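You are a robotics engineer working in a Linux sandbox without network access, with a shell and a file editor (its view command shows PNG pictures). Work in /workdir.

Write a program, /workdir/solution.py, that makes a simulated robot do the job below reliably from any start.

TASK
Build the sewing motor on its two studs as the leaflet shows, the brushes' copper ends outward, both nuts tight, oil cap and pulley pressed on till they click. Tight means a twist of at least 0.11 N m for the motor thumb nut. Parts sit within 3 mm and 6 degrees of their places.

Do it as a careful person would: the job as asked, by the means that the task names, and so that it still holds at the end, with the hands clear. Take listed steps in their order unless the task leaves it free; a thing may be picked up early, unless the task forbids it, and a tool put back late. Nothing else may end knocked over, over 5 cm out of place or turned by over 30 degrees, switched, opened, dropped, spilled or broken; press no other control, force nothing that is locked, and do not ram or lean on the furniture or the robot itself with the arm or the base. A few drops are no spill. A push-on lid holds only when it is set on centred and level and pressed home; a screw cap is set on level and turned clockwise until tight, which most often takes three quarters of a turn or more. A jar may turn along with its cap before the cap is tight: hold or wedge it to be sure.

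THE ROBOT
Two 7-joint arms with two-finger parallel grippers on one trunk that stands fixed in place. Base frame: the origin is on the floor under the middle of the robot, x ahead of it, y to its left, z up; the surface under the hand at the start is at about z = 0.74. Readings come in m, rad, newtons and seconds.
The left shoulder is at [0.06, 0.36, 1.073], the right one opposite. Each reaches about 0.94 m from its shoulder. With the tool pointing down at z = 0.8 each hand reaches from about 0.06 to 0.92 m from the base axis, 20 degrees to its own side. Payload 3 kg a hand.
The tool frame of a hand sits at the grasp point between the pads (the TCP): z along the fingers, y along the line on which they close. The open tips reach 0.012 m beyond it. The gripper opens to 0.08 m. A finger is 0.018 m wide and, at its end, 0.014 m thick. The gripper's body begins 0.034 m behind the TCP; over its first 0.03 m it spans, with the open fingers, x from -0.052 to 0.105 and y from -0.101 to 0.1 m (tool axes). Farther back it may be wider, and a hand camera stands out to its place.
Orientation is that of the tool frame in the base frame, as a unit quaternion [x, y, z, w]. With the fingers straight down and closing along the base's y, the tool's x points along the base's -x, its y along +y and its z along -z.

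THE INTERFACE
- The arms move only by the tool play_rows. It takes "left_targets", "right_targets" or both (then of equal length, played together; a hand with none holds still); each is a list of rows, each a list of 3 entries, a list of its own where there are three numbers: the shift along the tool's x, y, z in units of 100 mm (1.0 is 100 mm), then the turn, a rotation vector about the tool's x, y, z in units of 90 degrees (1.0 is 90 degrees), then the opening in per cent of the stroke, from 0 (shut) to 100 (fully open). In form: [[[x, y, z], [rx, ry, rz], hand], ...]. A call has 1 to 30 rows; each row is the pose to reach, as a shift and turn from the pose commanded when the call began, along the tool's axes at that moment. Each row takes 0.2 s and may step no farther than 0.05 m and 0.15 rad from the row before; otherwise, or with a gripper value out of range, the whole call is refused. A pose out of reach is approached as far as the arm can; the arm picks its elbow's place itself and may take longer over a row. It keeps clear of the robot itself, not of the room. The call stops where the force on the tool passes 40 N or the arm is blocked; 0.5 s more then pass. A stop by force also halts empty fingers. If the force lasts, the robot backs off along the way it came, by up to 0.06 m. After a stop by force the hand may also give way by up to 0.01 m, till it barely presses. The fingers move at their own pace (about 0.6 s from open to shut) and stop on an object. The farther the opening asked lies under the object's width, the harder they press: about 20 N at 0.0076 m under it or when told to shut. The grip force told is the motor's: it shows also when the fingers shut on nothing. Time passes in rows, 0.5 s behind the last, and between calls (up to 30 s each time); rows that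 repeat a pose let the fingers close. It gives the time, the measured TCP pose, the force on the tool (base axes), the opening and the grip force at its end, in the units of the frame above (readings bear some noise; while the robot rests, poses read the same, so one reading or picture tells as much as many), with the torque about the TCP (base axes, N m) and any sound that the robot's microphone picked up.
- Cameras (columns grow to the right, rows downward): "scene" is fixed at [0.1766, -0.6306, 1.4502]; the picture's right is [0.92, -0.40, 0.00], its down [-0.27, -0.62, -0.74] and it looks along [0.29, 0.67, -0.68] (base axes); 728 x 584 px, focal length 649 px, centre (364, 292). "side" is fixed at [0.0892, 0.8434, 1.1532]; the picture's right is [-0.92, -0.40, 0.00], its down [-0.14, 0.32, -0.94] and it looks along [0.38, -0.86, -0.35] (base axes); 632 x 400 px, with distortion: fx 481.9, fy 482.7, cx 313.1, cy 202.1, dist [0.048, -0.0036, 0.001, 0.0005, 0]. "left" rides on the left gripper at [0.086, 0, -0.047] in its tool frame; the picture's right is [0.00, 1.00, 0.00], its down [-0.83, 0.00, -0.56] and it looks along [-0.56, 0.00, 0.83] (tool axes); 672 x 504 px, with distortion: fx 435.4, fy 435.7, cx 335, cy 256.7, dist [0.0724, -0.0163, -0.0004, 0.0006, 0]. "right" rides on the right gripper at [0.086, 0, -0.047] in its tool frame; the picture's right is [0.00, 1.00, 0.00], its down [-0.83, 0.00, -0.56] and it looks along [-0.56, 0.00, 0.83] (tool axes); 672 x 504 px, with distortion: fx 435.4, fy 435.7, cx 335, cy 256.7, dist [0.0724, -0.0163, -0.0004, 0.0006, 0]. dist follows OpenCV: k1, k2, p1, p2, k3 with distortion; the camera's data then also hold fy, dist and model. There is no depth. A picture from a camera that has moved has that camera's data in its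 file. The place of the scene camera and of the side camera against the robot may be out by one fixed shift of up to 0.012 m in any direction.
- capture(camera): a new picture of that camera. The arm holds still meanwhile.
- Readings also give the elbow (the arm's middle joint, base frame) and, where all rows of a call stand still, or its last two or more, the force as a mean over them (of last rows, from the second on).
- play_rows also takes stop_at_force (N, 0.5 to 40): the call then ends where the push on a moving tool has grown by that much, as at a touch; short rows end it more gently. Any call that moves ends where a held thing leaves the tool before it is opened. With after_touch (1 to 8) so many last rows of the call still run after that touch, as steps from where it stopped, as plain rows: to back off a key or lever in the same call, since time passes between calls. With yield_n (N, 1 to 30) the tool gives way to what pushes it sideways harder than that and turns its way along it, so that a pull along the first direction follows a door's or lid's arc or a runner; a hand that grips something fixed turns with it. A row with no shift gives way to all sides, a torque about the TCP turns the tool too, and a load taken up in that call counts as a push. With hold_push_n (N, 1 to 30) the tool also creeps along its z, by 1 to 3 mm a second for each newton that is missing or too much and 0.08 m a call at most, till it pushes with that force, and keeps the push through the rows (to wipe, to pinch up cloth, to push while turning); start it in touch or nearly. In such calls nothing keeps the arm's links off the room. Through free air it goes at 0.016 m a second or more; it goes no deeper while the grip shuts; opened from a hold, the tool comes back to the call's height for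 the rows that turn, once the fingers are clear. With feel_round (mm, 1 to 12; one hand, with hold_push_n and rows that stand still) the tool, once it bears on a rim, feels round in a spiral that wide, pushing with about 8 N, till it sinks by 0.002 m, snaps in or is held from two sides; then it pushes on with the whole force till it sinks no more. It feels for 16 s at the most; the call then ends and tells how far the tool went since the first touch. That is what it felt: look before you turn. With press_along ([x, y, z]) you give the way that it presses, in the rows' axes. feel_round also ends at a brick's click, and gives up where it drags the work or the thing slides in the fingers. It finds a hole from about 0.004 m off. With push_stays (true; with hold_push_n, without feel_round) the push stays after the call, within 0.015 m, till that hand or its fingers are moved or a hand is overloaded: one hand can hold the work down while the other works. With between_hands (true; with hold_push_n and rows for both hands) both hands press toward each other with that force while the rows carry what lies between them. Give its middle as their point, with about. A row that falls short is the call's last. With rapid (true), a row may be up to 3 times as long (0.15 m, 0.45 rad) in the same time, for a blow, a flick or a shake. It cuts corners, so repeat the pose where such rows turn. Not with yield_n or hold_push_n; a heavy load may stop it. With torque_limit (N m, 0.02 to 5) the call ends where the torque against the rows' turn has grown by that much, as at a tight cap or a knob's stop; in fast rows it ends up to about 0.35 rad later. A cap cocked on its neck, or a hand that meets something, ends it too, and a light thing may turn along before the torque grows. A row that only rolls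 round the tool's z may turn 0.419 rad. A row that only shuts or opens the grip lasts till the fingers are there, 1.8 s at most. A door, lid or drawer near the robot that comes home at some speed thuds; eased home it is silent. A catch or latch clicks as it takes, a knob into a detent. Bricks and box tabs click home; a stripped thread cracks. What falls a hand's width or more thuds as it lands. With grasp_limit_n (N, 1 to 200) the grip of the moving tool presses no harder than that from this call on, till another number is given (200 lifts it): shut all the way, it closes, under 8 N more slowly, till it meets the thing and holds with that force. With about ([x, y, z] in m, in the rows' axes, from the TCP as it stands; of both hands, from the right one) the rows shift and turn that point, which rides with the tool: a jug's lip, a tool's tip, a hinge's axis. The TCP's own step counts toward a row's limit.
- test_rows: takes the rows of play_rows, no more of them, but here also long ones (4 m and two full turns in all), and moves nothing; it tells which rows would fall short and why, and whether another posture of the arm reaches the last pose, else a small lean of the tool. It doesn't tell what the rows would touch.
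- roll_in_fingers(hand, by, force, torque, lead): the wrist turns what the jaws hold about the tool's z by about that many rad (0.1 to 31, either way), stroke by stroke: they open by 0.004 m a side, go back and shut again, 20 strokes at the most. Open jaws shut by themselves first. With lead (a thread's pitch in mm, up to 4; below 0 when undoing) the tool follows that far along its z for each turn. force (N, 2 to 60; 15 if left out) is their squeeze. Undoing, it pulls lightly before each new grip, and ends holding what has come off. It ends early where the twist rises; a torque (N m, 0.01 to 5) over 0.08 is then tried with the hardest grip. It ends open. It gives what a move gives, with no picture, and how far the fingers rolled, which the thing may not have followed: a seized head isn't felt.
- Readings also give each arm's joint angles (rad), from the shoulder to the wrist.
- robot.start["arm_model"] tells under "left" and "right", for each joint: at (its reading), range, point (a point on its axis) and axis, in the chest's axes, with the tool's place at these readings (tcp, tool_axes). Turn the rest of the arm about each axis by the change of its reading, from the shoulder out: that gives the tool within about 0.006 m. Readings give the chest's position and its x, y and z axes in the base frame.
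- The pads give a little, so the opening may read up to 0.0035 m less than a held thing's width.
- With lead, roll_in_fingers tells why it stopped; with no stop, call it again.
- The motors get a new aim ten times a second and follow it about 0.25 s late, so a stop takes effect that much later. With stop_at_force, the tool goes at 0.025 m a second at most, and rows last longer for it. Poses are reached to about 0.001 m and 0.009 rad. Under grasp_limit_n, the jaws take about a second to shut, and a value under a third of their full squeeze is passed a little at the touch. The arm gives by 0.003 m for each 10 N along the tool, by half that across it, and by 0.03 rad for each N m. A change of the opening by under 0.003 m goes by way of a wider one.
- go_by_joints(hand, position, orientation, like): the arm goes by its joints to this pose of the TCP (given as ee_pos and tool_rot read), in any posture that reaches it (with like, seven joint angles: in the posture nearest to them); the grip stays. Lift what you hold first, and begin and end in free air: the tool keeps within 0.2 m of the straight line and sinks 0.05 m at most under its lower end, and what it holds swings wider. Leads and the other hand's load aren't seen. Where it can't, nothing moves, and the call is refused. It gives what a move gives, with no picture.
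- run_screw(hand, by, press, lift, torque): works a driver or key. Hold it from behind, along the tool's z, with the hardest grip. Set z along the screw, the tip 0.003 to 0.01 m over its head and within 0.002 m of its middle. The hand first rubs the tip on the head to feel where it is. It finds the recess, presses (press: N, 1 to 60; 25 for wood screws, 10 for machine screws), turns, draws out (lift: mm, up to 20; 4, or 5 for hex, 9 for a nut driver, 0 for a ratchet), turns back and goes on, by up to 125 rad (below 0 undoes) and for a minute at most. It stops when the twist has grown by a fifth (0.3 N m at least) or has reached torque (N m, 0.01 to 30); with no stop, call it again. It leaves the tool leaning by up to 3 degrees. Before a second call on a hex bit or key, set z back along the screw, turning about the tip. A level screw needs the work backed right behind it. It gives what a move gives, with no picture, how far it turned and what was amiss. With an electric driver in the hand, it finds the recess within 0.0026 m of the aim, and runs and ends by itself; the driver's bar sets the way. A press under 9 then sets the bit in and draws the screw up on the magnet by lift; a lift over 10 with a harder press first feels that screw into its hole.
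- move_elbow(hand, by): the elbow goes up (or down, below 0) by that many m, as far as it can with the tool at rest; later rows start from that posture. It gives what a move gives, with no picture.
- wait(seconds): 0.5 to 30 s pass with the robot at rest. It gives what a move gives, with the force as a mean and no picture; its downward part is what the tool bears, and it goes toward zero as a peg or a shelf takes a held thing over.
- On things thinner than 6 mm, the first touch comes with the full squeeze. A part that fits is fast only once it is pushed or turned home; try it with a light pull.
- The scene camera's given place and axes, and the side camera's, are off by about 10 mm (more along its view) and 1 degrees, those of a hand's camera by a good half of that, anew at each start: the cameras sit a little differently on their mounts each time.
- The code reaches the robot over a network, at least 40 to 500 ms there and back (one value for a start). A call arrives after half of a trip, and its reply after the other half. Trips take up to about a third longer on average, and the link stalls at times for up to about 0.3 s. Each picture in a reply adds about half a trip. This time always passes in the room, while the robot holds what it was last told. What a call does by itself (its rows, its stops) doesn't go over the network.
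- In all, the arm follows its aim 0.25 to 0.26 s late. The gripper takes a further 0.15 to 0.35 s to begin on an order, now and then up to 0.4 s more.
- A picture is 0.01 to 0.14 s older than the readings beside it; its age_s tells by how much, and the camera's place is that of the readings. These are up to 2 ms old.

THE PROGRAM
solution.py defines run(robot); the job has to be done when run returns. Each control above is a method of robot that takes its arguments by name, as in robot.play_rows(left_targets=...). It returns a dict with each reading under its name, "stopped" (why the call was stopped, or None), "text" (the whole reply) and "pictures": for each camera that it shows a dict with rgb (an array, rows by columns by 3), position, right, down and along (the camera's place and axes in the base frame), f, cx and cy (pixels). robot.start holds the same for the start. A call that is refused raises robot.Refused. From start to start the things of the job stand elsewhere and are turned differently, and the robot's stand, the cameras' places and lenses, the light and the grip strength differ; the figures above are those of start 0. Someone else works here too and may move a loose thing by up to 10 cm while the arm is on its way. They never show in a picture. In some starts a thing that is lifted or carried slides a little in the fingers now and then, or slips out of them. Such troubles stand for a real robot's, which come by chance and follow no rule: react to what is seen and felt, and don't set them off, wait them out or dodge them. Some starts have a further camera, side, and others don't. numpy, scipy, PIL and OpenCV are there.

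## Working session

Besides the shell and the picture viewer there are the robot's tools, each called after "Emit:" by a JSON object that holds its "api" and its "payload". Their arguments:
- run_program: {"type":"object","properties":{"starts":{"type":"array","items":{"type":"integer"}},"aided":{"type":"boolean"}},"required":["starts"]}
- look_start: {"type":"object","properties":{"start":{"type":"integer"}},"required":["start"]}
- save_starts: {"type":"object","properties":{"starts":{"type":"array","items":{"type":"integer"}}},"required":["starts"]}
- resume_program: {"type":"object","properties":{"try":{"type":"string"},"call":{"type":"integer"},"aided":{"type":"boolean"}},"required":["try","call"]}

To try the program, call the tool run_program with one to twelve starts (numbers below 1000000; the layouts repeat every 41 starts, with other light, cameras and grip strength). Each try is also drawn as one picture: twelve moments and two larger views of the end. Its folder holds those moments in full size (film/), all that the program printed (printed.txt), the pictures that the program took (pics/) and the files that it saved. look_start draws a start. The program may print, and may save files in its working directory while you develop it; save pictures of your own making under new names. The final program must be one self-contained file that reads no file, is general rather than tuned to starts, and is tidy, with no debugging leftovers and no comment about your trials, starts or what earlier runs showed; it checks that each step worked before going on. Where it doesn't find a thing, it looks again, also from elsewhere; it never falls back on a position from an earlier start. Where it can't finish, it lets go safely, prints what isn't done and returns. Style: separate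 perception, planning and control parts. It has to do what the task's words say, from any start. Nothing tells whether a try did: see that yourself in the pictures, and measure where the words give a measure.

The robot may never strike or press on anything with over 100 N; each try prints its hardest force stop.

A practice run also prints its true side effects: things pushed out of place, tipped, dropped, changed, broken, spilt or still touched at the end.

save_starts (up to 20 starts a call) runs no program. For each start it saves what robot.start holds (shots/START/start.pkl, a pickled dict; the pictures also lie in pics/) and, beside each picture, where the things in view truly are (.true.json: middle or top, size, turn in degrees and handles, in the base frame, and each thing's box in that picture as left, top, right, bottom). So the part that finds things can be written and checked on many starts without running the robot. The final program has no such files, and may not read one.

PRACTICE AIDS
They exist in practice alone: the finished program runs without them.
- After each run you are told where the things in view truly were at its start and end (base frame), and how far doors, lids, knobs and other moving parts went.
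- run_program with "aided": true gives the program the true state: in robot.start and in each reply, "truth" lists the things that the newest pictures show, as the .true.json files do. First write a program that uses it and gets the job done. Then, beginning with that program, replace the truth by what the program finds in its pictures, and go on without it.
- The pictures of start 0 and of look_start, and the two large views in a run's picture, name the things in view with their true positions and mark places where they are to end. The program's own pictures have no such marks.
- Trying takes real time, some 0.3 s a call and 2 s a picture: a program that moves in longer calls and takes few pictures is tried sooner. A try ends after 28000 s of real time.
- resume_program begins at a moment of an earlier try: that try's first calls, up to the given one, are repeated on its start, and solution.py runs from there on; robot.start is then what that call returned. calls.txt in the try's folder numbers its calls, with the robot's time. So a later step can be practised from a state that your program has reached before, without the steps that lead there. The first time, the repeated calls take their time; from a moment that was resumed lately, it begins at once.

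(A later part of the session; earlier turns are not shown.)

```bash
cd /workdir; cat src/d_view.py src/e1_calib.py
```

```text
# ======================================================================================
# Perception: pictures and edge fitting
# ======================================================================================

CAMERA_PITCH = np.arctan2(0.5618, 0.8273)
CAMERA_MOUNT = frame([0.086, 0, -0.047], turn(Y * -CAMERA_PITCH) @ turn(Z * np.pi / 2))


def tint_gap(tints, colours):
    """How far each tint lies from the nearest of the named colours."""
    gaps = []
    for a, b in np.array([PALETTE[name] for name in colours], float):
        share = np.clip((tints[:, :2] - a) @ (b - a) / np.sum((b - a) ** 2), 0, 1)
        gaps.append(np.linalg.norm(tints[:, :2] - a - np.outer(share, b - a), axis=1))
    return np.min(gaps, axis=0)


class Camera:
    """A hand camera: where it sits in the tool frame, and the gains that take out its colour cast."""

    def __init__(self, side):
        self.side = side
        self.mount = CAMERA_MOUNT
        self.balance = np.ones(3)


class View:
    """One picture from a hand camera, with its lens and the tool pose it was taken from."""

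    SECTORS = 8
    SLOPE_STEPS = 512
    RIM = 80

    def __init__(self, picture, camera, tcp, opening):
        self.rgb = np.asarray(picture["rgb"])
        self.camera, self.opening = camera, opening
        axes = Rotation.from_matrix(np.array([picture["right"], picture["down"], picture["along"]], float).T)
        self.read_tool = frame(tcp, axes.as_matrix() @ CAMERA_MOUNT[:3, :3].T)
        self.tool = self.read_tool
        self.focal = np.array([picture["f"], picture.get("fy", picture["f"])])
        self.centre = np.array([picture["cx"], picture["cy"]])
        self.dist = np.array(picture.get("dist", np.zeros(5)), float)
        self.mask_fingers()

    def mask_fingers(self):
        """Marks as usable all of the picture but its rim and the fingers."""
        self.usable = np.zeros(self.rgb.shape[:2], np.uint8)
        self.usable[4:-3, 3:-3] = 1
        for corners in box_corners(hand_boxes(self.opening)[:3]).reshape(-1, 8, 3):
            hull = cv2.convexHull(self.project(corners, self.camera.mount).astype(np.int32))
            cv2.fillConvexPoly(self.usable, hull, 0)

    @property
    def pose(self):
        """The camera's frame: x right, y down, z along."""
        return self.tool @ self.camera.mount

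    @property
    def eye(self):
        return self.pose[:3, 3]

    def project(self, points, pose=None):
        P = apply(inverse(self.pose if pose is None else pose), points)
        x, y = np.moveaxis(np.clip(P[..., :2] / np.maximum(P[..., 2:], 1e-3), -1.5, 1.5), -1, 0)
        k1, k2, p1, p2, k3 = self.dist
        r2 = x * x + y * y
        gain = 1 + r2 * (k1 + r2 * (k2 + r2 * k3))
        return np.stack([x * gain + 2 * p1 * x * y + p2 * (r2 + 2 * x * x),
                         y * gain + 2 * p2 * x * y + p1 * (r2 + 2 * y * y)], -1) * self.focal + self.centre

    def on_plane(self, pixels, z):
        K = np.array([[self.focal[0], 0, self.centre[0]], [0, self.focal[1], self.centre[1]], [0, 0, 1]])
        flat = cv2.undistortPoints(np.array(pixels, float).reshape(-1, 1, 2), K, self.dist).reshape(-1, 2)
        rays = np.c_[flat, np.ones(len(flat))] @ self.pose[:3, :3].T
        return self.eye + rays * ((z - self.eye[2]) / np.minimum(rays[:, 2:], -1e-3))

    def scale_at(self, point):
        """Pixels per metre."""
        return self.focal[0] / max((point - self.eye) @ self.pose[:3, 2], 0.02)

    @staticmethod
    def sample(image, pixels):
        pixels = np.asarray(pixels, np.float32)
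        flat = pixels.reshape(-1, 2)
        padded = np.zeros((max(1, -(-len(flat) // 256)) * 256, 2), np.float32)
        padded[:len(flat)] = flat
        out = cv2.remap(image, padded.reshape(-1, 256, 2), None, cv2.INTER_LINEAR)
        return out.reshape((-1,) + image.shape[2:])[:len(flat)].reshape(pixels.shape[:-1] + image.shape[2:])

    def shows(self, pixels):
        return self.sample(self.usable, pixels) > 0

    def tints(self, pixels):
        """The colours at these pixels as log(red / green), log(blue / green) and log(green)."""
        r, g, b = np.log(self.sample(self.rgb, pixels) * self.camera.balance + 6).T
        return np.c_[r - g, b - g, g]

    def colour_share(self, points, colours):
        """How many of the points show one of the colours rather than the board, the table or some other."""
        pixels = self.project(points)
        tints = self.tints(pixels[self.shows(pixels)])
        own, ground = tint_gap(tints, colours), tint_gap(tints, ["board", "table"])
        return np.sum((own < 0.17) & (own < ground + 0.02) | (tints[:, 2] > 5.4) & (ground > 0.12)) / max(len(tints), 1)

    def slopes(self):
        """How the colour changes along the rows and down the columns; about SLOPE_STEPS at a plain edge."""
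        smooth = cv2.GaussianBlur(self.rgb.astype(np.float32), (0, 0), 0.7)
        scale = 0.045 * (cv2.GaussianBlur(smooth.mean(2), (0, 0), 6) + 45)[..., None]
        return [(cv2.Scharr(smooth, cv2.CV_32F, *d) * (self.SLOPE_STEPS / 32) / scale).astype(np.int16) for d in ((1, 0), (0, 1))]

    def edge_strength(self, pixels, normals):
        gx, gy = (self.sample(g, pixels) / np.float32(self.SLOPE_STEPS) for g in self.slopes)
        nx, ny = normals[..., :1], normals[..., 1:]
        across = np.sum((gx * nx + gy * ny) ** 2, -1)
        along = np.sum((gy * nx - gx * ny) ** 2, -1)
        return np.sqrt(np.maximum(across - 2 * along, 0) / 3)

    def edge_maps(self):
        """For each direction of an edge's normal: how surely such an edge runs near each pixel (0 to 255), within a rim."""
        gx, gy = (g / np.float32(self.SLOPE_STEPS) for g in self.slopes)
        xx, xy, yy = ((a * b).sum(2) for a, b in ((gx, gx), (gx, gy), (gy, gy)))
        maps = []
        for angle in np.arange(self.SECTORS) * np.pi / self.SECTORS:
            c, s = np.float32(np.cos(angle)), np.float32(np.sin(angle))
            across = c * c * xx + 2 * c * s * xy + s * s * yy
            strength = np.sqrt(np.maximum(3 * across - 2 * (xx + yy), 0) / 3)
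            maps.append(cv2.GaussianBlur(np.clip(strength - 0.2, 0, 1), (0, 0), 1.0) * 255)
        return np.pad(np.array(maps, np.uint8), [(0, 0), (self.RIM, self.RIM), (self.RIM, self.RIM)])


class Outline:
    """The edges of a shape that one view should show, and where the picture has them."""

    def __init__(self, view, edges):
        self.view = view
        self.points, self.ways = edges[:, :3], edges[:, 3:]

    @classmethod
    def of(cls, view, shape, pose, screens=(), most=500):
        """Leaves out what the picture doesn't hold and what the parts in screens hide."""
        edges = shape.seen_edges(apply(inverse(pose), view.eye))
        edges = edges[view.shows(view.project(apply(pose, edges[:, :3])))]
        edges = edges[::1 + len(edges) // most]
        for other in screens:
            to_other = inverse(other.pose)
            edges = edges[~other.shape.hides(apply(to_other @ pose, edges[:, :3]), apply(to_other, view.eye))]
        return cls(view, edges)

    def placed(self, pose):
        pixels, ahead = self.view.project(apply(pose, [self.points, self.points + 1e-4 * self.ways]))
        ways = unit(ahead - pixels)
        return pixels, np.c_[-ways[:, 1], ways[:, 0]]

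    def slide(self, pose, reach):
        """The shift within reach pixels that lays the outline best on the picture's edges, and its merit."""
        pixels, normals = self.placed(pose)
        maps, reach = self.view.edge_maps, min(reach, View.RIM - 20)
        sectors = np.round(np.arctan2(normals[:, 1], normals[:, 0]) / np.pi * len(maps)).astype(int) % len(maps)
        windows = np.lib.stride_tricks.sliding_window_view(maps, (2 * reach + 1,) * 2, axis=(1, 2))
        u, v = np.round(pixels).astype(int).T + View.RIM - reach
        ok = (u >= 0) & (v >= 0) & (u < windows.shape[2]) & (v < windows.shape[1])
        total = windows[sectors[ok], v[ok], u[ok]].sum(0, dtype=np.uint32)
        v, u = np.unravel_index(total.argmax(), total.shape)
        return np.array([u, v]) - reach, total.max() / (255 * max(len(pixels), 1))

    def match(self, pose, reach):
        """For each edge point: its normal, how far along it the picture's edge lies (pixels), and a weight."""
        pixels, normals = self.placed(pose)
        steps = np.arange(-reach - 1, reach + 1.01, 0.5)
        S = self.view.edge_strength(pixels[:, None] + steps[:, None] * normals[:, None], normals[:, None])
        peak = (S[:, 1:-1] >= S[:, :-2]) & (S[:, 1:-1] > S[:, 2:])
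        merit = peak * S[:, 1:-1] / (S[:, 1:-1] + 1) * np.exp(-(steps[1:-1] / reach) ** 2)
        rows, k = np.arange(len(S)), merit.argmax(1) + 1
        before, best, after = S[rows, k - 1], S[rows, k], S[rows, k + 1]
        misses = steps[k] + 0.25 * np.clip((before - after) / np.minimum(before - 2 * best + after, -1e-6), -1, 1)
        return normals, misses, np.clip(best - 0.25, 0, 1) * (merit.max(1) > 0)

    def pulls(self, pose, normals):
        """The edge points in the base frame, and how far each goes along its normal per metre that it shifts."""
        points = apply(pose, self.points)
        pixels = self.view.project(points + 1e-6 * np.vstack([np.eye(3), [0, 0, 0]])[:, None])
        return points, np.sum((pixels[:3] - pixels[3]) * normals, -1).T / 1e-6

    def support(self, pose):
        """For each edge point, how well the picture bears it out (0 to 1)."""
        _, misses, weights = self.match(pose, 2)
        return weights * np.exp(-(misses / 1.2) ** 2)


def leverage(points, pulls, centre, axes=np.eye(3)):
    """How edge points answer to a shift and a turn about centre, both told in axes (n x 6)."""
    return np.c_[pulls @ axes, np.cross(points - centre, pulls) @ axes]


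def robust_step(misses, weights, slopes, scale, prior, offset):
    """One Gauss-Newton step that plays down stray edges; prior is each unknown's spread about -offset."""
    step = np.zeros(slopes.shape[1])
    for _ in range(3):
        w = weights / (1 + ((misses - slopes @ step) / scale) ** 2) ** 2
        normal = slopes.T @ (slopes * w[:, None]) + np.diag(1 / prior ** 2)
        step = np.linalg.solve(normal, slopes.T @ (w * misses) - offset / prior ** 2)
    return step


# ======================================================================================
# Perception: the board, and how the cameras sit
# ======================================================================================

def top_view(view, origin, half, pitch, z):
    """The picture laid out on the level z round origin (rows along its x): colours, and where it is known."""
    x, y = np.meshgrid(*[np.arange(-h, h + pitch / 2, pitch) for h in half], indexing="ij")
    pixels = view.project(apply(frame([*origin[:2, 3], z], origin[:3, :3]), np.stack([x, y, 0 * x], -1)))
    return view.sample(view.rgb, pixels).astype(np.float32), view.shows(pixels)


def is_green(rgb):
    r, g, b = np.moveaxis(np.asarray(rgb, np.float32), -1, 0)
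    return (g > 1.12 * r + 2) & (g > 1.08 * b + 2)


def balance_colours(views):
    """Sets each camera's gains so that the board has its own green."""
    for camera in {view.camera for view in views}:
        pixels = np.vstack([view.rgb[::4, ::4].reshape(-1, 3) for view in views if view.camera is camera])
        camera.balance = BOARD_GREEN / np.median(pixels[is_green(pixels)], axis=0)


def find_strip(views, marks, around, half, z, size, merit_of, yaws):
    """Where a rectangle of that size stands out best in a map of the pixels that marks picks: (merit, pose)."""
    pitch, half = 0.003, np.array(half)
    tops = [top_view(view, around, half, pitch, z) for view in views]
    votes = np.sign(sum(known * (2.0 * marks(rgb) - 1) for rgb, known in tops)).astype(np.float32)
    cells, middle = np.round(np.array(size) / pitch / 2).astype(int) * 2 + 1, (np.array(votes.shape) - 1) / 2
    best = -np.inf, None
    for yaw in yaws:
        warp = cv2.getRotationMatrix2D(tuple(middle[::-1]), -yaw / DEG, 1)
        merit = merit_of(cv2.blur(cv2.warpAffine(votes, warp, votes.shape[::-1]), tuple(cells[::-1]),
                                  borderType=cv2.BORDER_CONSTANT))
        if merit.max() > best[0]:
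            offset = (np.array(np.unravel_index(merit.argmax(), merit.shape)) - middle) * pitch
            best = merit.max(), upright([*around[:2, 3], z], yaw_of(around) + yaw) @ frame([*offset, 0])
    return best


def find_board(views):
    """The board's pose, from its green face."""
    merit, pose = find_strip(views, is_green, frame([0.55, 0, 0]), (0.51, 0.9), BOARD_Z, 2 * BOARD_HALF - 0.008,
                             lambda inside: inside, np.arange(-15, 16) * DEG)
    if merit < 0.45:
        raise Trouble("the board isn't in sight")
    return pose


def find_leaflet(views, board):
    """The middle of the leaflet's foot, where its paper meets the table; None if it isn't clear."""
    def is_paper(rgb):
        return (rgb[..., 0] < 1.4 * rgb[..., 2]) & (rgb[..., 0] > 0.9 * rgb[..., 1]) & (rgb.min(-1) > 45)

    merit, pose = find_strip(views, is_paper, board @ frame(X * (BOARD_HALF[0] + 0.06)), (0.15, 0.48), TABLE_Z,
                             (0.009, 2 * LEAFLET_HALF), lambda paper: paper - np.roll(paper, 3, axis=0),
                             np.arange(-15, 15.1, 0.5) * DEG)
    return pose @ frame(X * -0.0045) if merit > 0.9 else None


def finger_edges(opening):
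    """The straight edges that a hand camera sees of its own fingers, in the tool frame."""
    h = opening / 2 / MM
    lines = [((h + 1.5, 9.7), (h + 8.5, 9.7)), ((h + 9.6, -2), (h + 9.6, 8)), ((h + 14.45, -2), (h + 14.45, 8))]
    edges = np.vstack([line_edge((8.8, s * a[0], a[1]), (8.8, s * b[0], b[1]), 0.8) for a, b in lines for s in (1, -1)])
    return edges * [MM, MM, MM, 1, 1, 1]


def calibrate(views, things):
    """Finds how the cameras sit on the hands and where the upright things stand, from many views of them."""
    cameras = list({view.camera.side: view.camera for view in views}.values())
    prior = np.r_[np.tile([8 * MM] * 3 + [1 * DEG] * 3, len(cameras)), np.tile([0.05, 0.05, 0.3], len(things)),
                  np.full(3 * len(views), 0.1 * MM)]
    first_thing, first_view = 6 * len(cameras), 6 * len(cameras) + 3 * len(things)
    offset = np.zeros(len(prior))

    def equations(k, outline, pose, reach):
        view = outline.view
        if reach > 10:
            normals = outline.placed(pose)[1]
            shift, merit = outline.slide(pose, reach)
            misses, weights = normals @ shift, np.full(len(normals), merit ** 2)
        else:
            normals, misses, weights = outline.match(pose, reach)
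        points, pulls = outline.pulls(pose, normals)
        slopes = np.zeros((len(points), len(prior)))
        slopes[:, 6 * cameras.index(view.camera):][:, :6] = -leverage(points, pulls, view.eye, view.tool[:3, :3])
        if k is not None:
            slopes[:, first_thing + 3 * k:][:, :3] = leverage(points, pulls, pose[:3, 3])[:, [0, 1, 5]]
            slopes[:, first_view + 3 * views.index(view):][:, :3] = -pulls
        return misses, weights, slopes

    for stage, reach in enumerate((40, 12, 5, 3, 3, 2, 2, 2)):
        if stage in (0, 2, 5):
            for view in views:
                view.mask_fingers()
            outlines = [(k, Outline.of(view, thing.shape, thing.pose, [t for t in things if t is not thing]))
                        for view in views for k, thing in enumerate(things)]
        rows = [equations(k, outline, things[k].pose, reach) for k, outline in outlines
                if len(outline.points) > (150 if reach > 10 else 20)]
        if stage > 3:
            rows += [equations(None, Outline(view, finger_edges(view.opening)), view.tool, 2 * reach) for view in views]
        step = robust_step(*map(np.concatenate, zip(*rows)), max(1.0, reach / 2), prior, offset)
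        offset += step
        for k, camera in enumerate(cameras):
            camera.mount = nudged(camera.mount, step[6 * k:6 * k + 6])
        for k, thing in enumerate(things):
            x, y, yaw = step[first_thing + 3 * k:][:3]
            thing.pose = nudged(thing.pose, np.array([x, y, 0, 0, 0, yaw]))
        for k, view in enumerate(views):
            view.tool = shifted(view.tool, step[first_view + 3 * k:][:3])
```

```bash
cd /workdir; cat src/e2_find.py src/e3_track.py
```

```text
# ======================================================================================
# Perception: finding and measuring parts
# ======================================================================================

SMALL = 0.025
LIKELY, SURE, RARELY = 0.22, 0.45, 0.94
FLAT_SPREAD = np.array([6 * MM, 6 * MM, 0.03 * MM, 0.01 * DEG, 0.01 * DEG, 15 * DEG])
TIPPED_SPREAD = np.array([6 * MM, 6 * MM, 0.3 * MM, 4 * DEG, 4 * DEG, 15 * DEG])


def fit(views, shape, pose, spread, axes=np.eye(3), screens=(), reaches=(4, 3, 2, 2)):
    """The pose near the given one that suits the views best; spread is how far it may be off along and about axes."""
    outlines = [o for o in (Outline.of(view, shape, pose, screens, 300) for view in views) if len(o.points) > 8]
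    offset = np.zeros(6)
    for reach in reaches if outlines else ():
        middle, rows = apply(pose, shape.middle), []
        for outline in outlines:
            normals, misses, weights = outline.match(pose, reach)
            rows.append((misses, weights, leverage(*outline.pulls(pose, normals), middle, axes)))
        step = robust_step(*map(np.concatenate, zip(*rows)), max(1.0, reach / 2), spread, offset)
        offset += step
        pose = nudged(frame(middle), np.r_[axes @ step[:3], axes @ step[3:]]) @ shifted(pose, -middle)
    return pose


def seen_in(views, point, margin=0.0):
    """The views that show point, and margin round it."""
    ring = point + margin * np.array([[0, 0, 0], X, -X, Y, -Y])
    return [view for view in views if view.shows(view.project(ring)).all() and (point - view.eye) @ view.pose[:3, 2] > 0.03]


class Sighting(Part):
    """A part as some views suggest it: lying in one of its ways (rest) on a level, flat or tipped off the board's edge."""

    def __init__(self, room, kind, rest, yaw, xy, level, tip):
        R = turn(room.edge_hinge(xy) * tip) @ turn(Z * yaw) @ rest
        super().__init__(kind, room.rest_pose(kind.shape, R, xy, level))
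        self.room, self.rest, self.yaw, self.level, self.tip = room, rest, yaw, level, tip

    def can_rest(self):
        """Whether it neither floats beside the board nor sinks into it."""
        if self.level == BOARD_Z:
            return self.room.board_gap(self.middle) < 0.005
        points = apply(self.pose, self.shape.skin)
        return np.minimum(-self.room.board_gap(points), BOARD_Z - points[:, 2]).max() < 0.0025

    def resembles(self, other):
        period = self.kind.period if abs(self.rest[2, 2]) > 0.5 else 2 * np.pi
        turned = abs(wrap(self.yaw - other.yaw, period)) if period else 0
        return np.linalg.norm(self.middle - other.middle) + (turned + abs(self.tip - other.tip) / 3) * self.shape.radius < 0.003

    def refine(self, views, screens=()):
        for reaches in ((5, 3), (3, 2), (2, 2))[:3 if self.tip else 2]:
            self.pose = fit(views, self.shape, self.pose, TIPPED_SPREAD if self.tip else FLAT_SPREAD, screens=screens, reaches=reaches)
            self.pose = self.room.rest_pose(self.shape, self.pose[:3, :3], self.middle, self.level)
        usual = self.rest is self.kind.rests[0] and not self.tip
        self.merit = merit_of(views, self, screens) * (1 if usual else RARELY) * (1 if self.can_rest() else 0.6)
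        return self

    def again(self, view, screens=()):
        """The same sighting, measured anew in another view."""
        found = copy.copy(self)
        found.pose = shifted(self.pose, slid(view, self.shape, self.pose, 0.004)[1] - self.middle)
        return found.refine([view], screens)


def copper_lead(views, pose):
    """How much warmer a brush looks where its copper end should be than at its other end."""
    def warmth(view, points):
        points = points[~BRUSH.shape.hides(points, apply(inverse(pose), view.eye))]
        pixels = view.project(apply(pose, points))
        tints = view.tints(pixels[view.shows(pixels)])
        return np.mean(tints @ [1, -0.5, 0.3]) if len(tints) else np.nan

    leads = [warmth(view, COPPER_END) - warmth(view, COPPER_END * [1, -0.6, 1]) for view in views]
    return np.mean([lead for lead in leads if np.isfinite(lead)] or [0])


def colour_merit(views, part):
    core = apply(part.pose, part.shape.core)
    merit = min(1.0, 0.25 + 1.25 * np.mean([view.colour_share(core, part.kind.colours) for view in views]))
    return merit * np.interp(copper_lead(views, part.pose), (0, 0.35), (0.5, 1)) if part.kind is BRUSH else merit


def edge_merit(views, part, screens=()):
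    support = np.concatenate([Outline.of(view, part.shape, part.pose, screens, 300).support(part.pose) for view in views])
    return support.sum() / (len(support) + 10)


def merit_of(views, part, screens=()):
    """How well the views bear out a part's edges and colours (0 to 1)."""
    return edge_merit(views, part, screens) * colour_merit(views, part)


def slid(view, shape, pose, reach):
    """Where, within reach, the view bears out a shape best: the merit, and the place of the shape's middle."""
    middle = apply(pose, shape.middle)
    shift, merit = Outline(view, shape.sketch(apply(inverse(pose), view.eye))).slide(pose, int(reach * view.scale_at(middle)) + 1)
    return merit, view.on_plane(view.project(middle) + shift, middle[2])[0]


def levels_at(room, shape, rest, point):
    """The levels on which a shape near point may rest, each with an angle by which it is tipped off the board's edge."""
    half, step = np.ptp(shape.points @ rest[:2].T, axis=0).max() / 2, BOARD_Z - TABLE_Z
    gap = room.board_gap(point)
    levels = [(BOARD_Z, 0)] * bool(gap < 0.014) + [(TABLE_Z, 0)] * bool(gap > -0.008)
    if half > 0.01 and -0.008 < gap < half + 0.008:
        levels += [(TABLE_Z, tip) for tip in np.linspace(np.arcsin(step / (2 * half)), np.arcsin(min(step / half, 0.72)), 3)]
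    return levels


def guesses(room, view, kind, spot, reach):
    """For each way that a kind may lie, the best guesses within reach of spot, where the colours suit it too."""
    shape, scale, found = kind.shape, view.scale_at(spot), []
    for rest in kind.rests:
        period = kind.period if abs(rest[2, 2]) > 0.5 else 2 * np.pi
        yaws = np.linspace(0, period, int(np.clip(period * shape.radius * scale / 8, 10 * period / np.pi, 72)) or 1, endpoint=False)
        height = room.floor(spot) - ((shape.points - shape.middle) @ rest[2]).min()
        middle = view.on_plane(view.project(spot), height)[0]
        tries = [(*slid(view, shape, upright(middle, yaw) @ frame(-rest @ shape.middle, rest), reach), yaw) for yaw in yaws]
        for _, xy, yaw in sorted(tries, key=lambda t: -t[0])[:3]:
            for level, tip in levels_at(room, shape, rest, xy):
                guess = Sighting(room, kind, rest, yaw, xy, level, tip)
                guess.pose = shifted(guess.pose, view.on_plane(view.project(xy), guess.middle[2])[0] - guess.middle)
                merit, middle = slid(view, shape, guess.pose, 0.006)
                guess = Sighting(room, kind, rest, yaw, middle, level, tip)
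                guess.merit = merit * colour_merit([view], guess)
                found.append(guess)
    return sorted(found, key=lambda guess: -guess.merit)


def silhouette(view, part, grow=0):
    """The pixels that a part covers."""
    mask = np.zeros(view.usable.shape, np.uint8)
    pixels = view.project(apply(part.pose, part.shape.skin))
    width = int(np.ceil(0.0022 * view.scale_at(part.middle)))
    for u, v in np.unique(np.round(pixels / 2).astype(int) * 2, axis=0):
        cv2.circle(mask, (int(u), int(v)), width + grow, 1, -1)
    return mask > 0


def busy_spots(room, views, known):
    """Places on and round the board where a view has edges of more than one direction that no known part accounts for."""
    spots = []
    for view in views:
        free = view.usable > 0
        for part in known:
            if np.abs(view.project(part.middle) - view.centre).max() < 450:
                free &= ~silhouette(view, part, 3)
        size = int(0.02 * view.scale_at(view.on_plane(view.centre, BOARD_Z)[0])) | 1
        maps = view.edge_maps[:, View.RIM:-View.RIM, View.RIM:-View.RIM]
        density = np.array([cv2.blur(edges * free.astype(np.float32), (size, size)) for edges in maps]) / 255
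        busy = cv2.GaussianBlur(np.minimum(density, np.roll(density, len(density) // 2, axis=0)).max(0), (0, 0), size / 5)
        rows, columns = np.nonzero((busy == cv2.dilate(busy, np.ones((size, size)))) & (busy > 0.055) & free)
        for pixel, strength in zip(np.c_[columns, rows], busy[rows, columns]):
            spot = view.on_plane(pixel, BOARD_Z + 0.005)[0]
            sight = np.linspace(view.on_plane(pixel, TABLE_Z)[0], view.eye, 16)
            if room.may_hold(spot) and room.headroom(spot) > -0.006 and room.leaflet_gap(sight).min() > 0.001:
                spots.append((strength, spot, view))
    return spots


def overlap(a, b):
    """Whether two parts would take up the same room."""
    if np.linalg.norm(a.middle - b.middle) > a.shape.radius + b.shape.radius:
        return False
    small, large = sorted((a, b), key=lambda part: part.shape.radius)
    points = apply(inverse(large.pose) @ small.pose, small.shape.core)
    return bool(np.mean(large.shape.inside(points)) > 0.1 or np.linalg.norm((a.middle - b.middle)[:2]) < 0.8 * np.sort(large.shape.high - large.shape.low)[1] / 2)


def best_at(room, views, kind, spot, view, known, reach=None):
    """The best sighting of one kind near a spot that view shows; None if there is no likely one."""
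    rough = [guess for guess in guesses(room, view, kind, spot, reach or 0.7 * kind.shape.radius + 0.003)
             if not any(overlap(guess, part) for part in known)]
    started, found = [], []
    for guess in rough:
        alike = [other for other in started if other.rest is guess.rest and (other.level, bool(other.tip)) == (guess.level, bool(guess.tip))]
        if guess.merit > max(0.1, 0.7 * rough[0].merit) and len(alike) < 2 and not any(map(guess.resembles, alike)):
            started.append(guess)
            near = sorted(seen_in(views, guess.middle), key=lambda view: -view.scale_at(guess.middle))[:3] or [view]
            found.append(guess.refine(near, [p for p in known if np.linalg.norm(p.middle - guess.middle) < 0.13]))
    return max(found, key=lambda sighting: sighting.merit, default=None)


def likely_spots(kind, spots):
    """The spots that have a kind's colours round them, the best first, and no more than two at one place."""
    radius = min(kind.shape.radius, 0.035)
    disc = np.array([[r * np.cos(a), r * np.sin(a), 0] for r in (0.15, 0.4, 0.65) for a in np.arange(0, 6.2, 0.4)]) * radius
    rated = [(strength * share, spot, view) for strength, spot, view in spots
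             if (share := view.colour_share(spot + disc, kind.colours)) > 0.12]
    chosen = []
    for _, spot, view in sorted(rated, key=lambda rating: -rating[0]):
        if sum(np.linalg.norm(spot - other) < 0.6 * radius + 0.004 for other, _ in chosen) < 2:
            chosen.append((spot, view))
    return chosen


def find_parts(room, views, wanted, known):
    """Sightings of the wanted kinds among the things that aren't known; those that it doesn't find are left out."""
    spots, found, small = busy_spots(room, views, known), [], []
    for kind in sorted(set(wanted), key=lambda kind: -kind.shape.volume):
        rivals = [other for other in wanted if other in look_alikes(kind)]
        taken = [s for s in small if s.merit > SURE + 0.1 and s.kind not in rivals]
        sightings, sure = [], []
        for spot, view in likely_spots(kind, spots)[:24]:
            if len(sure) < len(rivals) and not any(covers(s, view, spot) for s in sure + taken):
                sighting = best_at(room, views, kind, spot, view, known + found)
                if sighting and sighting.merit > LIKELY:
                    sightings.append(sighting)
                    sure += [sighting] * bool(sighting.merit > SURE and not any(overlap(sighting, s) for s in sure))
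        if kind.shape.radius < SMALL:
            small += sightings
        elif sightings:
            found.append(max(sightings, key=lambda sighting: sighting.merit))
            spots = [(strength, spot, view) for strength, spot, view in spots if not covers(found[-1], view, spot)]
    return found + share_out(small, [kind for kind in wanted if kind.shape.radius < SMALL])


def covers(part, view, spot):
    """Whether, in a view, a part accounts for what is seen at spot."""
    gaps = np.linalg.norm(view.project(apply(part.pose, part.shape.skin)) - view.project(spot), axis=1)
    return gaps.min() < 0.003 * view.scale_at(spot)


def share_out(sightings, wanted):
    """Picks sightings at different places for the wanted kinds, so that their merits add up to the most."""
    places = []
    for sighting in sorted(sightings, key=lambda sighting: -sighting.merit):
        place = next((place for place in places if overlap(place[0], sighting)), None)
        if place is None:
            places.append([sighting])
        else:
            place.append(sighting)
    best = [[next((s for s in place if s.kind is kind and s.merit > LIKELY), None) for kind in wanted] for place in places]
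    merits = np.array([[s.merit if s else 0 for s in row] for row in best]).reshape(len(places), len(wanted))
    return [best[k][n] for k, n in zip(*optimize.linear_sum_assignment(-merits)) if best[k][n]]


# ======================================================================================
# Perception: keeping track of what is known
# ======================================================================================

GRIPPED_SPREAD = np.array([1.5 * MM, 0.2 * MM, 0.05 * MM, 0.05 * DEG, 0.05 * DEG, 0.1 * DEG])
SEATED_SPREAD = np.array([0.3 * MM, 0.3 * MM, 3 * MM, 2 * DEG, 2 * DEG, 2 * DEG])
SLID_SPREAD = np.array([5 * MM, 0.2 * MM, 3 * MM, 0.2 * DEG, 8 * DEG, 0.3 * DEG])
LEANING_SPREAD = np.array([4 * MM, 4 * MM, 0.1 * MM, 4 * DEG, 4 * DEG, 0.1 * DEG])
SHAFT_END = Kind("shaft end", [Lathe([(0, 108, 0), (3.1, 108, 0), (3.1, 120.6), (1.9, 122), (0, 122)])], ["steel"])


def screens_for(room, part):
    """The parts that may hide some of this one."""
    return [other for other in room.parts if other is not part
            and np.linalg.norm(other.middle - part.middle) < other.shape.radius + part.shape.radius + 0.03]


def refit(views, part, reach, screens=(), spread=FLAT_SPREAD):
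    """The part, at its own height, where the views show it within reach of its known place; with the merit of that."""
    near = sorted(seen_in(views, part.middle), key=lambda view: -view.scale_at(part.middle))[:3] or views[:1]
    pose = shifted(part.pose, slid(near[0], part.shape, part.pose, reach)[1] - part.middle) if reach else part.pose
    found = Part(part.kind, fit(near, part.shape, pose, spread, screens=screens))
    found.merit, found.on_peg = merit_of(near, found, screens), part.on_peg
    return found


def find_base(room, views, known=(), fitted=()):
    """The motor's base, from single views whose cameras need not be calibrated."""
    found = []
    for spot, view in likely_spots(BASE, busy_spots(room, views, known))[:10]:
        found += filter(None, [best_at(room, [view], BASE, spot, view, [])])
        if any(sighting.merit > SURE for sighting in found):
            break
    return max((sighting for sighting in found if sighting.merit > LIKELY), key=lambda sighting: sighting.merit, default=None)


def find_pegged(room, views):
    """The parts on the board's own pegs; the board's pose is made to suit them."""
    places = np.array([place for _, place in PEGS]) * MM
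    parts = [refit(views, Part(kind, room.board @ frame(place), on_peg=True), 0.006) for (kind, _), place in zip(PEGS, places)]
    seen = apply(inverse(room.board), [part.pose[:3, 3] for part in parts])
    good = np.array([part.merit > 0.35 for part in parts]) & (np.linalg.norm(seen - places, axis=1) < 0.008)
    if good.sum() >= 3:
        a, b = places[good] - places[good].mean(0), seen[good] - seen[good].mean(0)
        change = upright((0, 0, 0), np.arctan2(np.cross(a, b)[:, 2].sum(), np.sum(a[:, :2] * b[:, :2])))
        room.board = room.board @ shifted(change, (seen[good].mean(0) - apply(change, places[good].mean(0))) * [1, 1, 0])
    return [part if ok else Part(part.kind, room.board @ frame(place), on_peg=True) for part, place, ok in zip(parts, places, good)]


def resight(room, view, part):
    """A part as a close view shows it. It may turn out to be a look-alike, or to lie another way; None if it isn't there."""
    screens = screens_for(room, part)
    if part.kind is ARMATURE and part.on_peg:
        pivot = room.stand.pose[:3, 3] + Z * room.stand.shape.high[2]
        leans = [0 * X] + [turn(Z * bearing) @ X * lean for lean in (3 * DEG, 6 * DEG) for bearing in np.arange(0, 6.2, np.pi / 4)]
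        poses = [frame(pivot, turn(lean)) @ frame(Z * -STAND_DEPTH) for lean in leans]
        poses.sort(key=lambda pose: -Outline(view, part.shape.sketch(apply(inverse(pose), view.eye))).slide(pose, 2)[1])
        found = [refit([view], Part(ARMATURE, pose, on_peg=True), 0, spread=LEANING_SPREAD) for pose in poses[:4]]
    elif part.on_peg:
        found = [refit([view], part, 0.005, screens)]
    else:
        found = [part.again(view, screens)] if isinstance(part, Sighting) else []
        if part.shape.radius < SMALL or not found or found[0].merit < SURE:
            found += [best_at(room, [view], kind, part.middle, view, screens, 0.014) for kind in look_alikes(part.kind)]
    return max((sighting for sighting in found if sighting and sighting.merit > 0.3), key=lambda sighting: sighting.merit, default=None)


def slide_between(shape, A, B):
    """How far a shape's middle shifts and its axis turns from one pose to another."""
    return np.linalg.norm(apply(A, shape.middle) - apply(B, shape.middle)), np.arccos(np.clip(A[:3, 2] @ B[:3, 2], -1, 1))


def measure_gripped(view, part, askew):
    """How a part that has just been gripped, and still lies on the ground, sits in the tool frame."""
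    in_hand = inverse(view.tool) @ part.pose
    if askew:
        return in_hand
    across = inverse(in_hand)[:3, 1]
    if part.kind.period:
        across = across * [1, 1, 0] if abs(across[2]) < 0.5 else across
        square = np.eye(3)[np.abs(across).argmax()] * np.sign(across[np.abs(across).argmax()])
        across = square if across @ square > np.cos(8 * DEG) else across
    else:
        across = across * [1, 1, 0]
    middle = apply(in_hand, part.shape.middle)
    R = swing(in_hand[:3, :3] @ across, Y) @ in_hand[:3, :3]
    in_hand = frame(middle * [1, 0, 1] - R @ part.shape.middle, R)
    level = np.c_[np.cross(view.tool[:3, 1], Z), view.tool[:3, 1], Z]
    return inverse(view.tool) @ fit([view], part.shape, view.tool @ in_hand, GRIPPED_SPREAD, level, reaches=(6, 4, 3, 2))


def measure_load(view, load):
    """How a held part sits in the tool frame: as before, unless the view shows that it has slid."""
    def rated(in_hand):
        return edge_merit([view], Part(load.kind, view.tool @ in_hand)), in_hand

    def fitted(start):
        return rated(inverse(view.tool) @ fit([view], load.shape, view.tool @ start, SLID_SPREAD, view.tool[:3, :3], reaches=(6, 4, 3, 2)))

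    kept = rated(load.in_hand)
    if kept[0] > 0.55:
        return load.in_hand
    starts = [frame([x, 0, z], turn(Y * pitch * DEG)) @ load.in_hand
              for x in np.arange(-6, 6.1, 2) * MM for z in np.arange(-2, 10.1, 2) * MM for pitch in (-16, -8, 0, 8, 16)]
    edges = Outline.of(view, load.shape, view.tool @ load.in_hand, (), 120)
    starts.sort(key=lambda start: -edges.slide(view.tool @ start, 2)[1])
    merit, in_hand = max(map(fitted, [load.in_hand] + starts[:5]), key=lambda result: result[0])
    return in_hand if merit > max(kept[0] + 0.12, 0.3) else load.in_hand


def measure_motor(view, motor, load=None):
    """Sets the motor to where a view shows its base; False if it isn't near its known place."""
    screens = [part for part in motor.parts[1:] if part.shape.radius > 0.016]
    screens += [Part(load.kind, view.tool @ load.in_hand)] if load else []
    for reach in (0, 0.012):
        base = refit([view], motor.base, reach, screens)
        motor.base.merit = base.merit
        if base.merit > 0.4:
            motor.move_to(frame([*base.pose[:2, 3], BOARD_Z], turn(Z * yaw_of(base.pose))))
            return True
    return False


def measure_shaft(view, motor, load=None):
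    """Sets the armature's lean to where a view shows the end of its shaft."""
    armature = motor.last(ARMATURE)
    foot = motor.base.pose @ frame(Z * 27 * MM)
    end = refit([view], Part(SHAFT_END, foot), 0.0025, [Part(load.kind, view.tool @ load.in_hand)] if load else [])
    if end.merit > 0.3 and gap_between(end.pose, foot)[0] < 0.0035:
        armature.pose = frame(foot[:3, 3], swing(Z, end.middle - foot[:3, 3]) @ foot[:3, :3])


def measure_seated(view, motor, step):
    """The part of a step, as a view shows it at or a little over its seat."""
    seat = motor.way_in(step)
    found = [refit([view], Part(step.kind, shifted(seat, Z * rise * MM)), 0, motor.parts, SEATED_SPREAD) for rise in (0, 2, 4, 7)]
    return max(found, key=lambda part: part.merit)
```

```bash
cd /workdir; cat src/k_arm.py src/m_bench.py; cat dev/hooks.py
```

```text
# ======================================================================================
# Control: one arm
# ======================================================================================

class Load:
    """What a hand holds: its kind, its pose in the tool frame, and the width between the pads."""

    def __init__(self, kind, in_hand, width):
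        self.kind, self.shape, self.in_hand, self.width = kind, kind.shape, in_hand, width


class Slipped(Trouble):
    """A held part has left the fingers, somewhere over place."""

    def __init__(self, kind, place):
        super().__init__("the %s slipped out" % kind.name)
        self.kind, self.place = kind, place


class Arm:
    """Moves one arm, and keeps its last readings, the pose it was told (aim) and what it holds.

    While the hand is close to something, way_out has the opening and the pose that take it clear again.
    """

    def __init__(self, robot, side):
        self.robot, self.side = robot, side
        self.chain = Chain(robot.start["arm_model"][side], np.array(robot.start["chest position"]))
        self.camera = Camera(side)
        self.load = self.way_out = None
        self.parked = False
        self.heard = ""
        self.missed = []
        self.read(robot.start)
        self.aim = self.pose
        self.opening = min(self.width, FULL_OPENING)

    def read(self, reply):
        self.pose = frame(reply[self.side + "_ee_pos"], Rotation.from_quat(reply[self.side + "_tool_rot"]).as_matrix())
        self.joints = np.array(reply[self.side + "_joint angles"])
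        self.force = np.array(reply.get(self.side + "_mean force", reply[self.side + "_force"]))
        self.torque = np.array(reply[self.side + "_wrist_torque"])
        self.width = reply[self.side + "_width"]
        self.stopped = reply.get("stopped")
        self.heard += "".join(line for line in reply.get("text", "").splitlines() if line.startswith("heard"))

    def check_load(self):
        if self.load and self.width < max(0.4 * self.load.width, 0.002):
            kind, self.load = self.load.kind, None
            raise Slipped(kind, self.pose[:3, 3])

    @property
    def span(self):
        """The opening to reckon with for clearance."""
        return self.width if self.load else self.opening

    @property
    def load_points(self):
        return apply(self.load.in_hand, self.load.shape.points) if self.load else None

    def play(self, rows, **options):
        """Plays rows of (pose, opening); True if they all ran."""
        base = inverse(self.aim)
        targets = [[list((base @ pose)[:3, 3] / 0.1), list(turn_vector((base @ pose)[:3, :3]) / (np.pi / 2)),
                    float(np.clip(100 * opening / FULL_OPENING, 0, 100))] for pose, opening in rows]
        path = [self.aim] + [pose for pose, _ in rows]
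        self.read(self.robot.play_rows(**{self.side + "_targets": targets}, **options))
        self.aim, self.opening = rows[-1]
        self.parked = False
        if self.stopped:
            self.aim = nearest_on(path, self.pose)
        distance, angle = gap_between(self.aim, self.pose)
        astray = np.linalg.norm(self.force) < 4 and (distance > 0.004 or angle > 0.03)
        if astray:
            self.aim = self.pose
        self.check_load()
        return not (self.stopped or astray)

    def move(self, target, pace=0.045, rest=0, opening=None, **options):
        """Goes straight to target in rows of pace metres, then rests for some rows; True if it got there."""
        opening = self.opening if opening is None else opening
        distance, angle = gap_between(self.aim, target)
        line = line_between(self.aim, target, int(max(1, np.ceil(distance / pace), np.ceil(angle / 0.14))))
        rows = [(pose, opening) for pose in line] + [(target, opening)] * rest
        return all(self.play(rows[k:k + 30], **options) for k in range(0, len(rows), 30))

    def go(self, target, **options):
        if not self.move(target, **options):
            raise Trouble("the %s arm didn't get there (%s)" % (self.side, self.stopped or "out of reach"))

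    def nudge(self, by):
        """A small shift. The arm doesn't follow steps under a millimetre, so it goes by way of a longer one."""
        goal = shifted(self.aim, by)
        self.play([(goal @ frame(Z * -0.003), self.opening), (goal, self.opening)])

    def grip(self, opening):
        if opening > 0:
            self.load = None
        self.play([(self.aim, opening)])

    def wait(self, seconds=0.5):
        self.read(self.robot.wait(seconds=seconds))
        self.check_load()

    def withdraw(self):
        """Takes the hand clear of what it was working on."""
        if self.way_out:
            opening, pose = self.way_out
            if not self.load and abs(self.opening - opening) > 1e-4:
                self.grip(opening)
            self.way_out = None
            self.move(pose, pace=0.015)

    def swing(self, pose, joints, splits=2):
        """Goes by the joints; in halves where the robot doesn't take it at once."""
        try:
            self.read(self.robot.go_by_joints(hand=self.side, position=list(pose[:3, 3]), like=list(joints),
                                              orientation=list(Rotation.from_matrix(pose[:3, :3]).as_quat())))
        except self.robot.Refused as refusal:
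            if not splits:
                raise Trouble("the %s arm refused a move: %s" % (self.side, refusal))
            middle = (self.joints + joints) / 2
            self.swing(self.chain.tools(middle[None])[0], middle, splits - 1)
            self.swing(pose, joints, splits - 1)
            return
        self.parked = False
        self.aim = self.pose if self.stopped else pose
        self.check_load()
        if self.stopped:
            raise Trouble("the %s arm was stopped on its way (%s)" % (self.side, self.stopped))

    def travel(self, room, goal, posture, opening=None):
        """Goes to goal by a route that keeps clear of the room; empty fingers end at the given opening."""
        if opening is not None and opening < self.opening - 1e-4:
            self.grip(opening)
        try:
            for pose, joints in plan_route(room, self, goal, posture):
                self.go(pose) if joints is None else self.swing(pose, joints)
        except Slipped:
            raise
        except Trouble:
            self.missed.append(goal)
            raise
        if opening is not None and opening > self.opening + 1e-4:
            self.grip(opening)

    def park(self, room):
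        """Swings out to its own side, where the other arm doesn't come."""
        if not self.parked:
            place = self.chain.pivots[0] * [1, 1, 0] + [0.3, 0.3 * self.chain.side, 1.13]
            found = first_clear(room, self, [frame(place, grip_axes(h * DEG)) for h in range(0, 360, 45)], 0)
            self.travel(room, *found[1:])
            self.parked = True

    def look(self):
        """A picture, once the arm has come to rest."""
        self.wait()
        picture = self.robot.capture(camera=self.side)["pictures"][self.side]
        return View(picture, self.camera, self.pose[:3, 3], self.width)


# ======================================================================================
# The job: looking round
# ======================================================================================

SWEEP = [(-0.09, 0.33), (0.1, 0.33), (0.1, 0.11), (-0.09, 0.11)]
ANY_HEADING = np.arange(4) * np.pi / 2


class Bench:
    """The two arms and what is known of the room; it takes the looks that keep this true."""

    def __init__(self, robot):
        self.arms = [Arm(robot, side) for side in ("left", "right")]
        self.room = Room()
        self.motor = None
        self.refuted = []

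    def make_way_for(self, arm):
        for other in self.arms:
            if other is not arm and self.room.board is not None:
                other.park(self.room)

    def see(self, point, distance, headings=ANY_HEADING, slant=0.0, arm=None):
        """Views of point: one, by the given arm or the one that is placed best, or none if no arm gets there."""
        for _ in range(3):
            looks = [(look[0] + 1.5 * looker.parked, looker, look[1:]) for looker in ([arm] if arm else self.arms)
                     if (look := plan_look(self.room, looker, point, distance, headings, slant))]
            if not looks:
                break
            _, looker, goal = min(looks, key=lambda look: look[0])
            try:
                self.make_way_for(looker)
                looker.travel(self.room, *goal, None if looker.load else FULL_OPENING)
                return [looker.look()]
            except Slipped:
                raise
            except Trouble as trouble:
                print(trouble)
        return []

    def sweep(self, arm, heading=0.0, slant=0.0):
        """Views that cover the arm's half of the board and the table round it."""
        return [view for x, y in SWEEP for view in
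                self.see(apply(self.room.board, [x, y * arm.chain.side, 0]), 0.33, [heading, heading + np.pi], slant, arm)]

    def circle(self, base, arm):
        """Close views of the base from four sides."""
        return [view for k in range(4) for view in
                self.see(base.middle, 0.21, [yaw_of(base.pose) + (25 + 90 * k) * DEG], CAMERA_PITCH, arm)]

    def survey(self, heading=0.0):
        """Finds the board, the base and the parts, and how the hand cameras sit."""
        room = self.room
        for arm in self.arms:
            arm.move(shifted(arm.aim, Z * (1.14 - arm.aim[2, 3])))
        high = [view for arm in self.arms for view in
                self.see(np.array([0.52, 0.2 * arm.chain.side, BOARD_Z]), 0.54, [np.pi + heading], 8 * DEG, arm)]
        room.board = find_board(high)
        balance_colours(high)
        base = find_base(room, high) or find_base(room, [view for arm in self.arms for view in self.sweep(arm, heading + np.pi / 2)])
        if base is None:
            raise Trouble("the motor's base isn't in sight")
        base = Part(BASE, upright([*base.pose[:2, 3], BOARD_Z], yaw_of(base.pose)))
        room.parts, wide, close = [base], [], []
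        for arm in self.arms:
            wide += self.sweep(arm, heading)
            close += self.circle(base, arm)
        calibrate(high + wide + close, [base])
        if any(sum(edge_merit([view], base) > 0.3 for view in close if view.camera is arm.camera) < 2 for arm in self.arms):
            raise Trouble("the views of the base don't agree")
        room.board = find_board(wide)
        balance_colours(wide)
        room.parts += find_pegged(room, wide)
        room.stand = room.parts[-1]
        room.leaflet = find_leaflet(high + wide, room.board)
        self.motor = Motor(base)
        room.parts += find_parts(room, wide, LOOSE, room.parts)

    def loose(self, kind=None):
        """The known parts that still have to be fitted."""
        return [part for part in self.room.parts if part.kind in PINCHES and part not in self.motor.parts and kind in (None, part.kind)]

    def refresh(self, views):
        """Forgets the loose parts that the views don't bear out, and finds those that are missing."""
        room = self.room
        for part in self.loose():
            near = seen_in(views, part.middle, part.shape.radius)
            if near and not part.on_peg and refit(near, part, 0.003, screens_for(room, part)).merit < LIKELY:
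                room.parts.remove(part)
        wanted = [step.kind for step in STEPS[len(self.motor.parts) - 1:]]
        for part in self.loose():
            if part.kind in wanted:
                wanted.remove(part.kind)
        phantoms = [part for part in self.refuted if sum(overlap(part, other) for other in self.refuted) > 1]
        room.parts += find_parts(room, views, wanted, room.parts + phantoms)

    def look_near(self, place):
        """Looks over the ground round a place where a part was last."""
        self.refresh(self.see(np.array([*place[:2], BOARD_Z]), 0.32))

    def look_everywhere(self, turn_number):
        """Looks over the whole bench, from other sides each time."""
        heading, slant = [(90, 0), (45, 22), (135, 22), (0, 0)][turn_number % 4]
        self.refresh([view for arm in sorted(self.arms, key=lambda arm: arm.parked) for view in self.sweep(arm, heading * DEG, slant * DEG)])

    def find_motor(self):
        """Finds the motor again after it has been moved."""
        views = self.see(self.motor.base.middle, 0.36, slant=10 * DEG)
        base = find_base(self.room, views, self.loose(), self.motor.parts[1:])
        if base is None:
            raise Trouble("the motor isn't in sight")
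        self.motor.move_to(upright([*base.pose[:2, 3], BOARD_Z], yaw_of(turned_like(base, self.motor.base.pose))))


# ---------------------------------------------------------------- development hooks
import pickle, time, os, traceback, sys, builtins
cv2.setNumThreads(1)
np.set_printoptions(precision=2, suppress=True, linewidth=220)
G = globals()
class D:
    calls = 0; clock = 0; truth = []; looks = 0; tag = ''; bench = None; last = None
def print(*a): builtins.print('[%4d %4.0f]' % (D.calls, D.clock), *a, flush=True)
def _named():
    out = {}
    for k, v in G.items():
        if isinstance(v, type) and v.__module__ == D.__module__: out[k] = v
        if isinstance(v, Kind):
            out[k] = v; out[k + '.shape'] = v.shape
        if k in ('UP', 'DOWN', 'ON_X', 'ON_X_TOO', 'ON_Y'): out[k] = v
    return out
def dump(obj, path):
    ids = {id(v): k for k, v in _named().items()}
    class P(pickle.Pickler):
        def persistent_id(s, o): return 'robot' if isinstance(o, Spy) else ids.get(id(o))
    with open(path, 'wb') as f: P(f).dump(obj)
def undump(path, robot=None):
    names = dict(_named(), robot=robot)
    class U(pickle.Unpickler):
        def persistent_load(s, k): return names[k]
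    return U(open(path, 'rb')).load()
class Spy:
    def __init__(s, r): s.r = r; s.start = r.start; s.Refused = r.Refused
    def __getattr__(s, n):
        f = getattr(s.r, n)
        def g(**k):
            D.calls += 1
            try: r = f(**k)
            except s.Refused as e:
                print('REFUSED', n, e, {a: np.array(b) for a, b in k.items() if a in ('position', 'orientation', 'like')}); raise
            D.clock = r.get('clock', D.clock); D.last = r
            if r.get('truth'): D.truth = r['truth']
            extra = [l for l in r['text'].split('\n') if l and not l.startswith(('left', 'right', 'chest', 'clock', 'stopped', 'truth', 'taken')) and n != 'capture']
            h = k.get('hand') or ('left' if 'left_targets' in k else 'right')
            if r.get('stopped') or extra:
                print('    .', n, 'z%.1f' % (1e3 * (r[h + '_ee_pos'][2] - BOARD_Z)), 'F', np.array(r[h + '_force']), 'T', np.array(r[h + '_wrist_torque']), (r.get('stopped') or '')[:150].replace('the commanded pose now', '').replace('the force on the tool changed by as much as was asked', 'FORCE')[:110], *extra)
            return r
        return g
def wrapf(owner, name, before=None, after=None):
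    f = owner[name] if isinstance(owner, dict) else getattr(owner, name)
    def g(*a, **k):
        if before: before(*a, **k)
        r = f(*a, **k)
        if after: after(r, *a, **k)
        return r
    owner.__setitem__(name, g) if isinstance(owner, dict) else setattr(owner, name, g)
def mm(v): return np.round(np.array(v) * 1e3, 1)
def lean(T): return np.arctan2(T[2, 0], -T[2, 2]) / DEG
def terr(part):
    key = {'thumb nut': 'zzz', 'upper shield': 'upper end', 'motor base': 'lower end', 'oil wick': 'wick'}.get(part.kind.name, part.kind.name)
    c = [t for t in D.truth if key in t['name']]
    if not c: return ''
    t = min(c, key=lambda t: np.linalg.norm(t['centre'] - part.middle))
    return 'truth-%s tilt%d' % (mm(t['centre'] - part.middle), t['tilt'])
def desc(p): return 'None' if p is None else '%s at %s tilt %.0f yaw %.0f m%.2f %s' % (p.kind.name, mm(p.middle - Z * BOARD_Z), tilt_of(p.pose) / DEG, yaw_of(p.pose) / DEG, p.merit, terr(p))
def saved_look(v, arm):
    D.looks += 1; os.makedirs('looks', exist_ok=True)
    b = D.bench
    dump(dict(png=cv2.imencode('.png', v.rgb)[1], f={k: x for k, x in v.__dict__.items() if k not in ('rgb', 'usable')}, load=arm.load, room=b.room, motor=b.motor, truth=D.truth, tag=D.tag, aim=arm.aim), 'looks/%04d.pkl' % D.calls)
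wrapf(Arm, 'look', after=saved_look)
wrapf(Bench, '__init__', before=lambda s, r: setattr(D, 'bench', s))
wrapf(Bench, 'survey', after=lambda r, s, *a: [print('  found', desc(p)) for p in s.room.parts if not p.on_peg])
wrapf(Bench, 'refresh', after=lambda r, s, v: print('  refresh', len(v), 'views:', [(p.kind.name, round(p.merit, 2)) for p in s.loose() if not p.on_peg]))
def at_attempt(s, step):
    D.tag = step.name; os.makedirs('state', exist_ok=True); dump(s.bench, 'state/%d.pkl' % D.calls); print('==', step.name)
wrapf(Builder, 'attempt', before=at_attempt)
wrapf(G, 'plan_step', after=lambda p, *a: print('  plan', p.arm.side, p.part.kind.name, 'lean %.0f head %.0f c%.1f open+%.0f' % (lean(p.pick.pose), yaw_of(p.pick.pose) / DEG, p.pick.cost, 1e3 * (p.pick.opening - p.hold.width)), 'SKEW' * p.hold.askew, 'PUT lean %.0f tilt %.0f at %s' % (lean(p.put.pose), tilt_of(p.down) / DEG, mm(p.down[:2, 3])) if p.put else ''))
wrapf(G, 'resight', after=lambda r, room, v, p, *a: print('  resight', desc(r), 'moved', mm(r.middle - p.middle) if r else ''))
wrapf(G, 'measure_gripped', after=lambda r, v, p, *a: print('  gripped w%.1f' % (v.opening * 1e3), 'in hand', mm(r[:3, 3]), 'vs', mm((inverse(v.tool) @ p.pose)[:3, 3]), 'm%.2f' % edge_merit([v], Part(p.kind, v.tool @ r))))
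wrapf(G, 'measure_load', after=lambda r, v, l: print('  load m%.2f' % edge_merit([v], Part(l.kind, v.tool @ r)), 'w%.1f' % (v.opening * 1e3), '' if r is l.in_hand else 'SLID %s %.1f deg' % (mm(apply(r, l.shape.middle) - apply(l.in_hand, l.shape.middle)), slide_between(l.shape, r, l.in_hand)[1] / DEG)))
wrapf(Builder, 'sight_motor', after=lambda r, s, arm, st: print('  miss(tool)', mm(r @ arm.aim[:3, :3])[:2], 'z%.1f' % mm(arm.pose[2, 3] - BOARD_Z), 'pose-aim', mm((arm.pose - arm.aim)[:3, 3] @ arm.aim[:3, :3]), 'base', mm(s.motor.base.pose[:2, 3]), '%.2f' % (yaw_of(s.motor.base.pose) / DEG), 'm%.2f' % s.motor.base.merit, 'F', arm.force))
wrapf(Builder, 'push_home', after=lambda r, s, arm, *a: print('  pushed: short %.1f' % mm(r), 'F', arm.force, arm.heard))
wrapf(G, 'measure_seated', after=lambda r, v, m, st: print('  seated', desc(r), 'off', mm(r.pose[:3, 3] - m.seat(st)[:3, 3])))
_run = run
def run(robot):
    t0 = time.time(); spy = Spy(robot)
    try:
        if robot.start['clock'] > 0:
            d, n = open('/workdir/dev/resume.txt').read().split()[:2]
            D.calls = int(n); D.bench = bench = undump('/workdir/runs/%s/state/%s.pkl' % (d, n), spy)
            if 'experiment' in G: experiment(bench)
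            else: finish(bench)
        else: _run(spy)
    except Exception: builtins.print(traceback.format_exc())
    print('END real %.0f cpu %.0f' % (time.time() - t0, time.process_time()))
```

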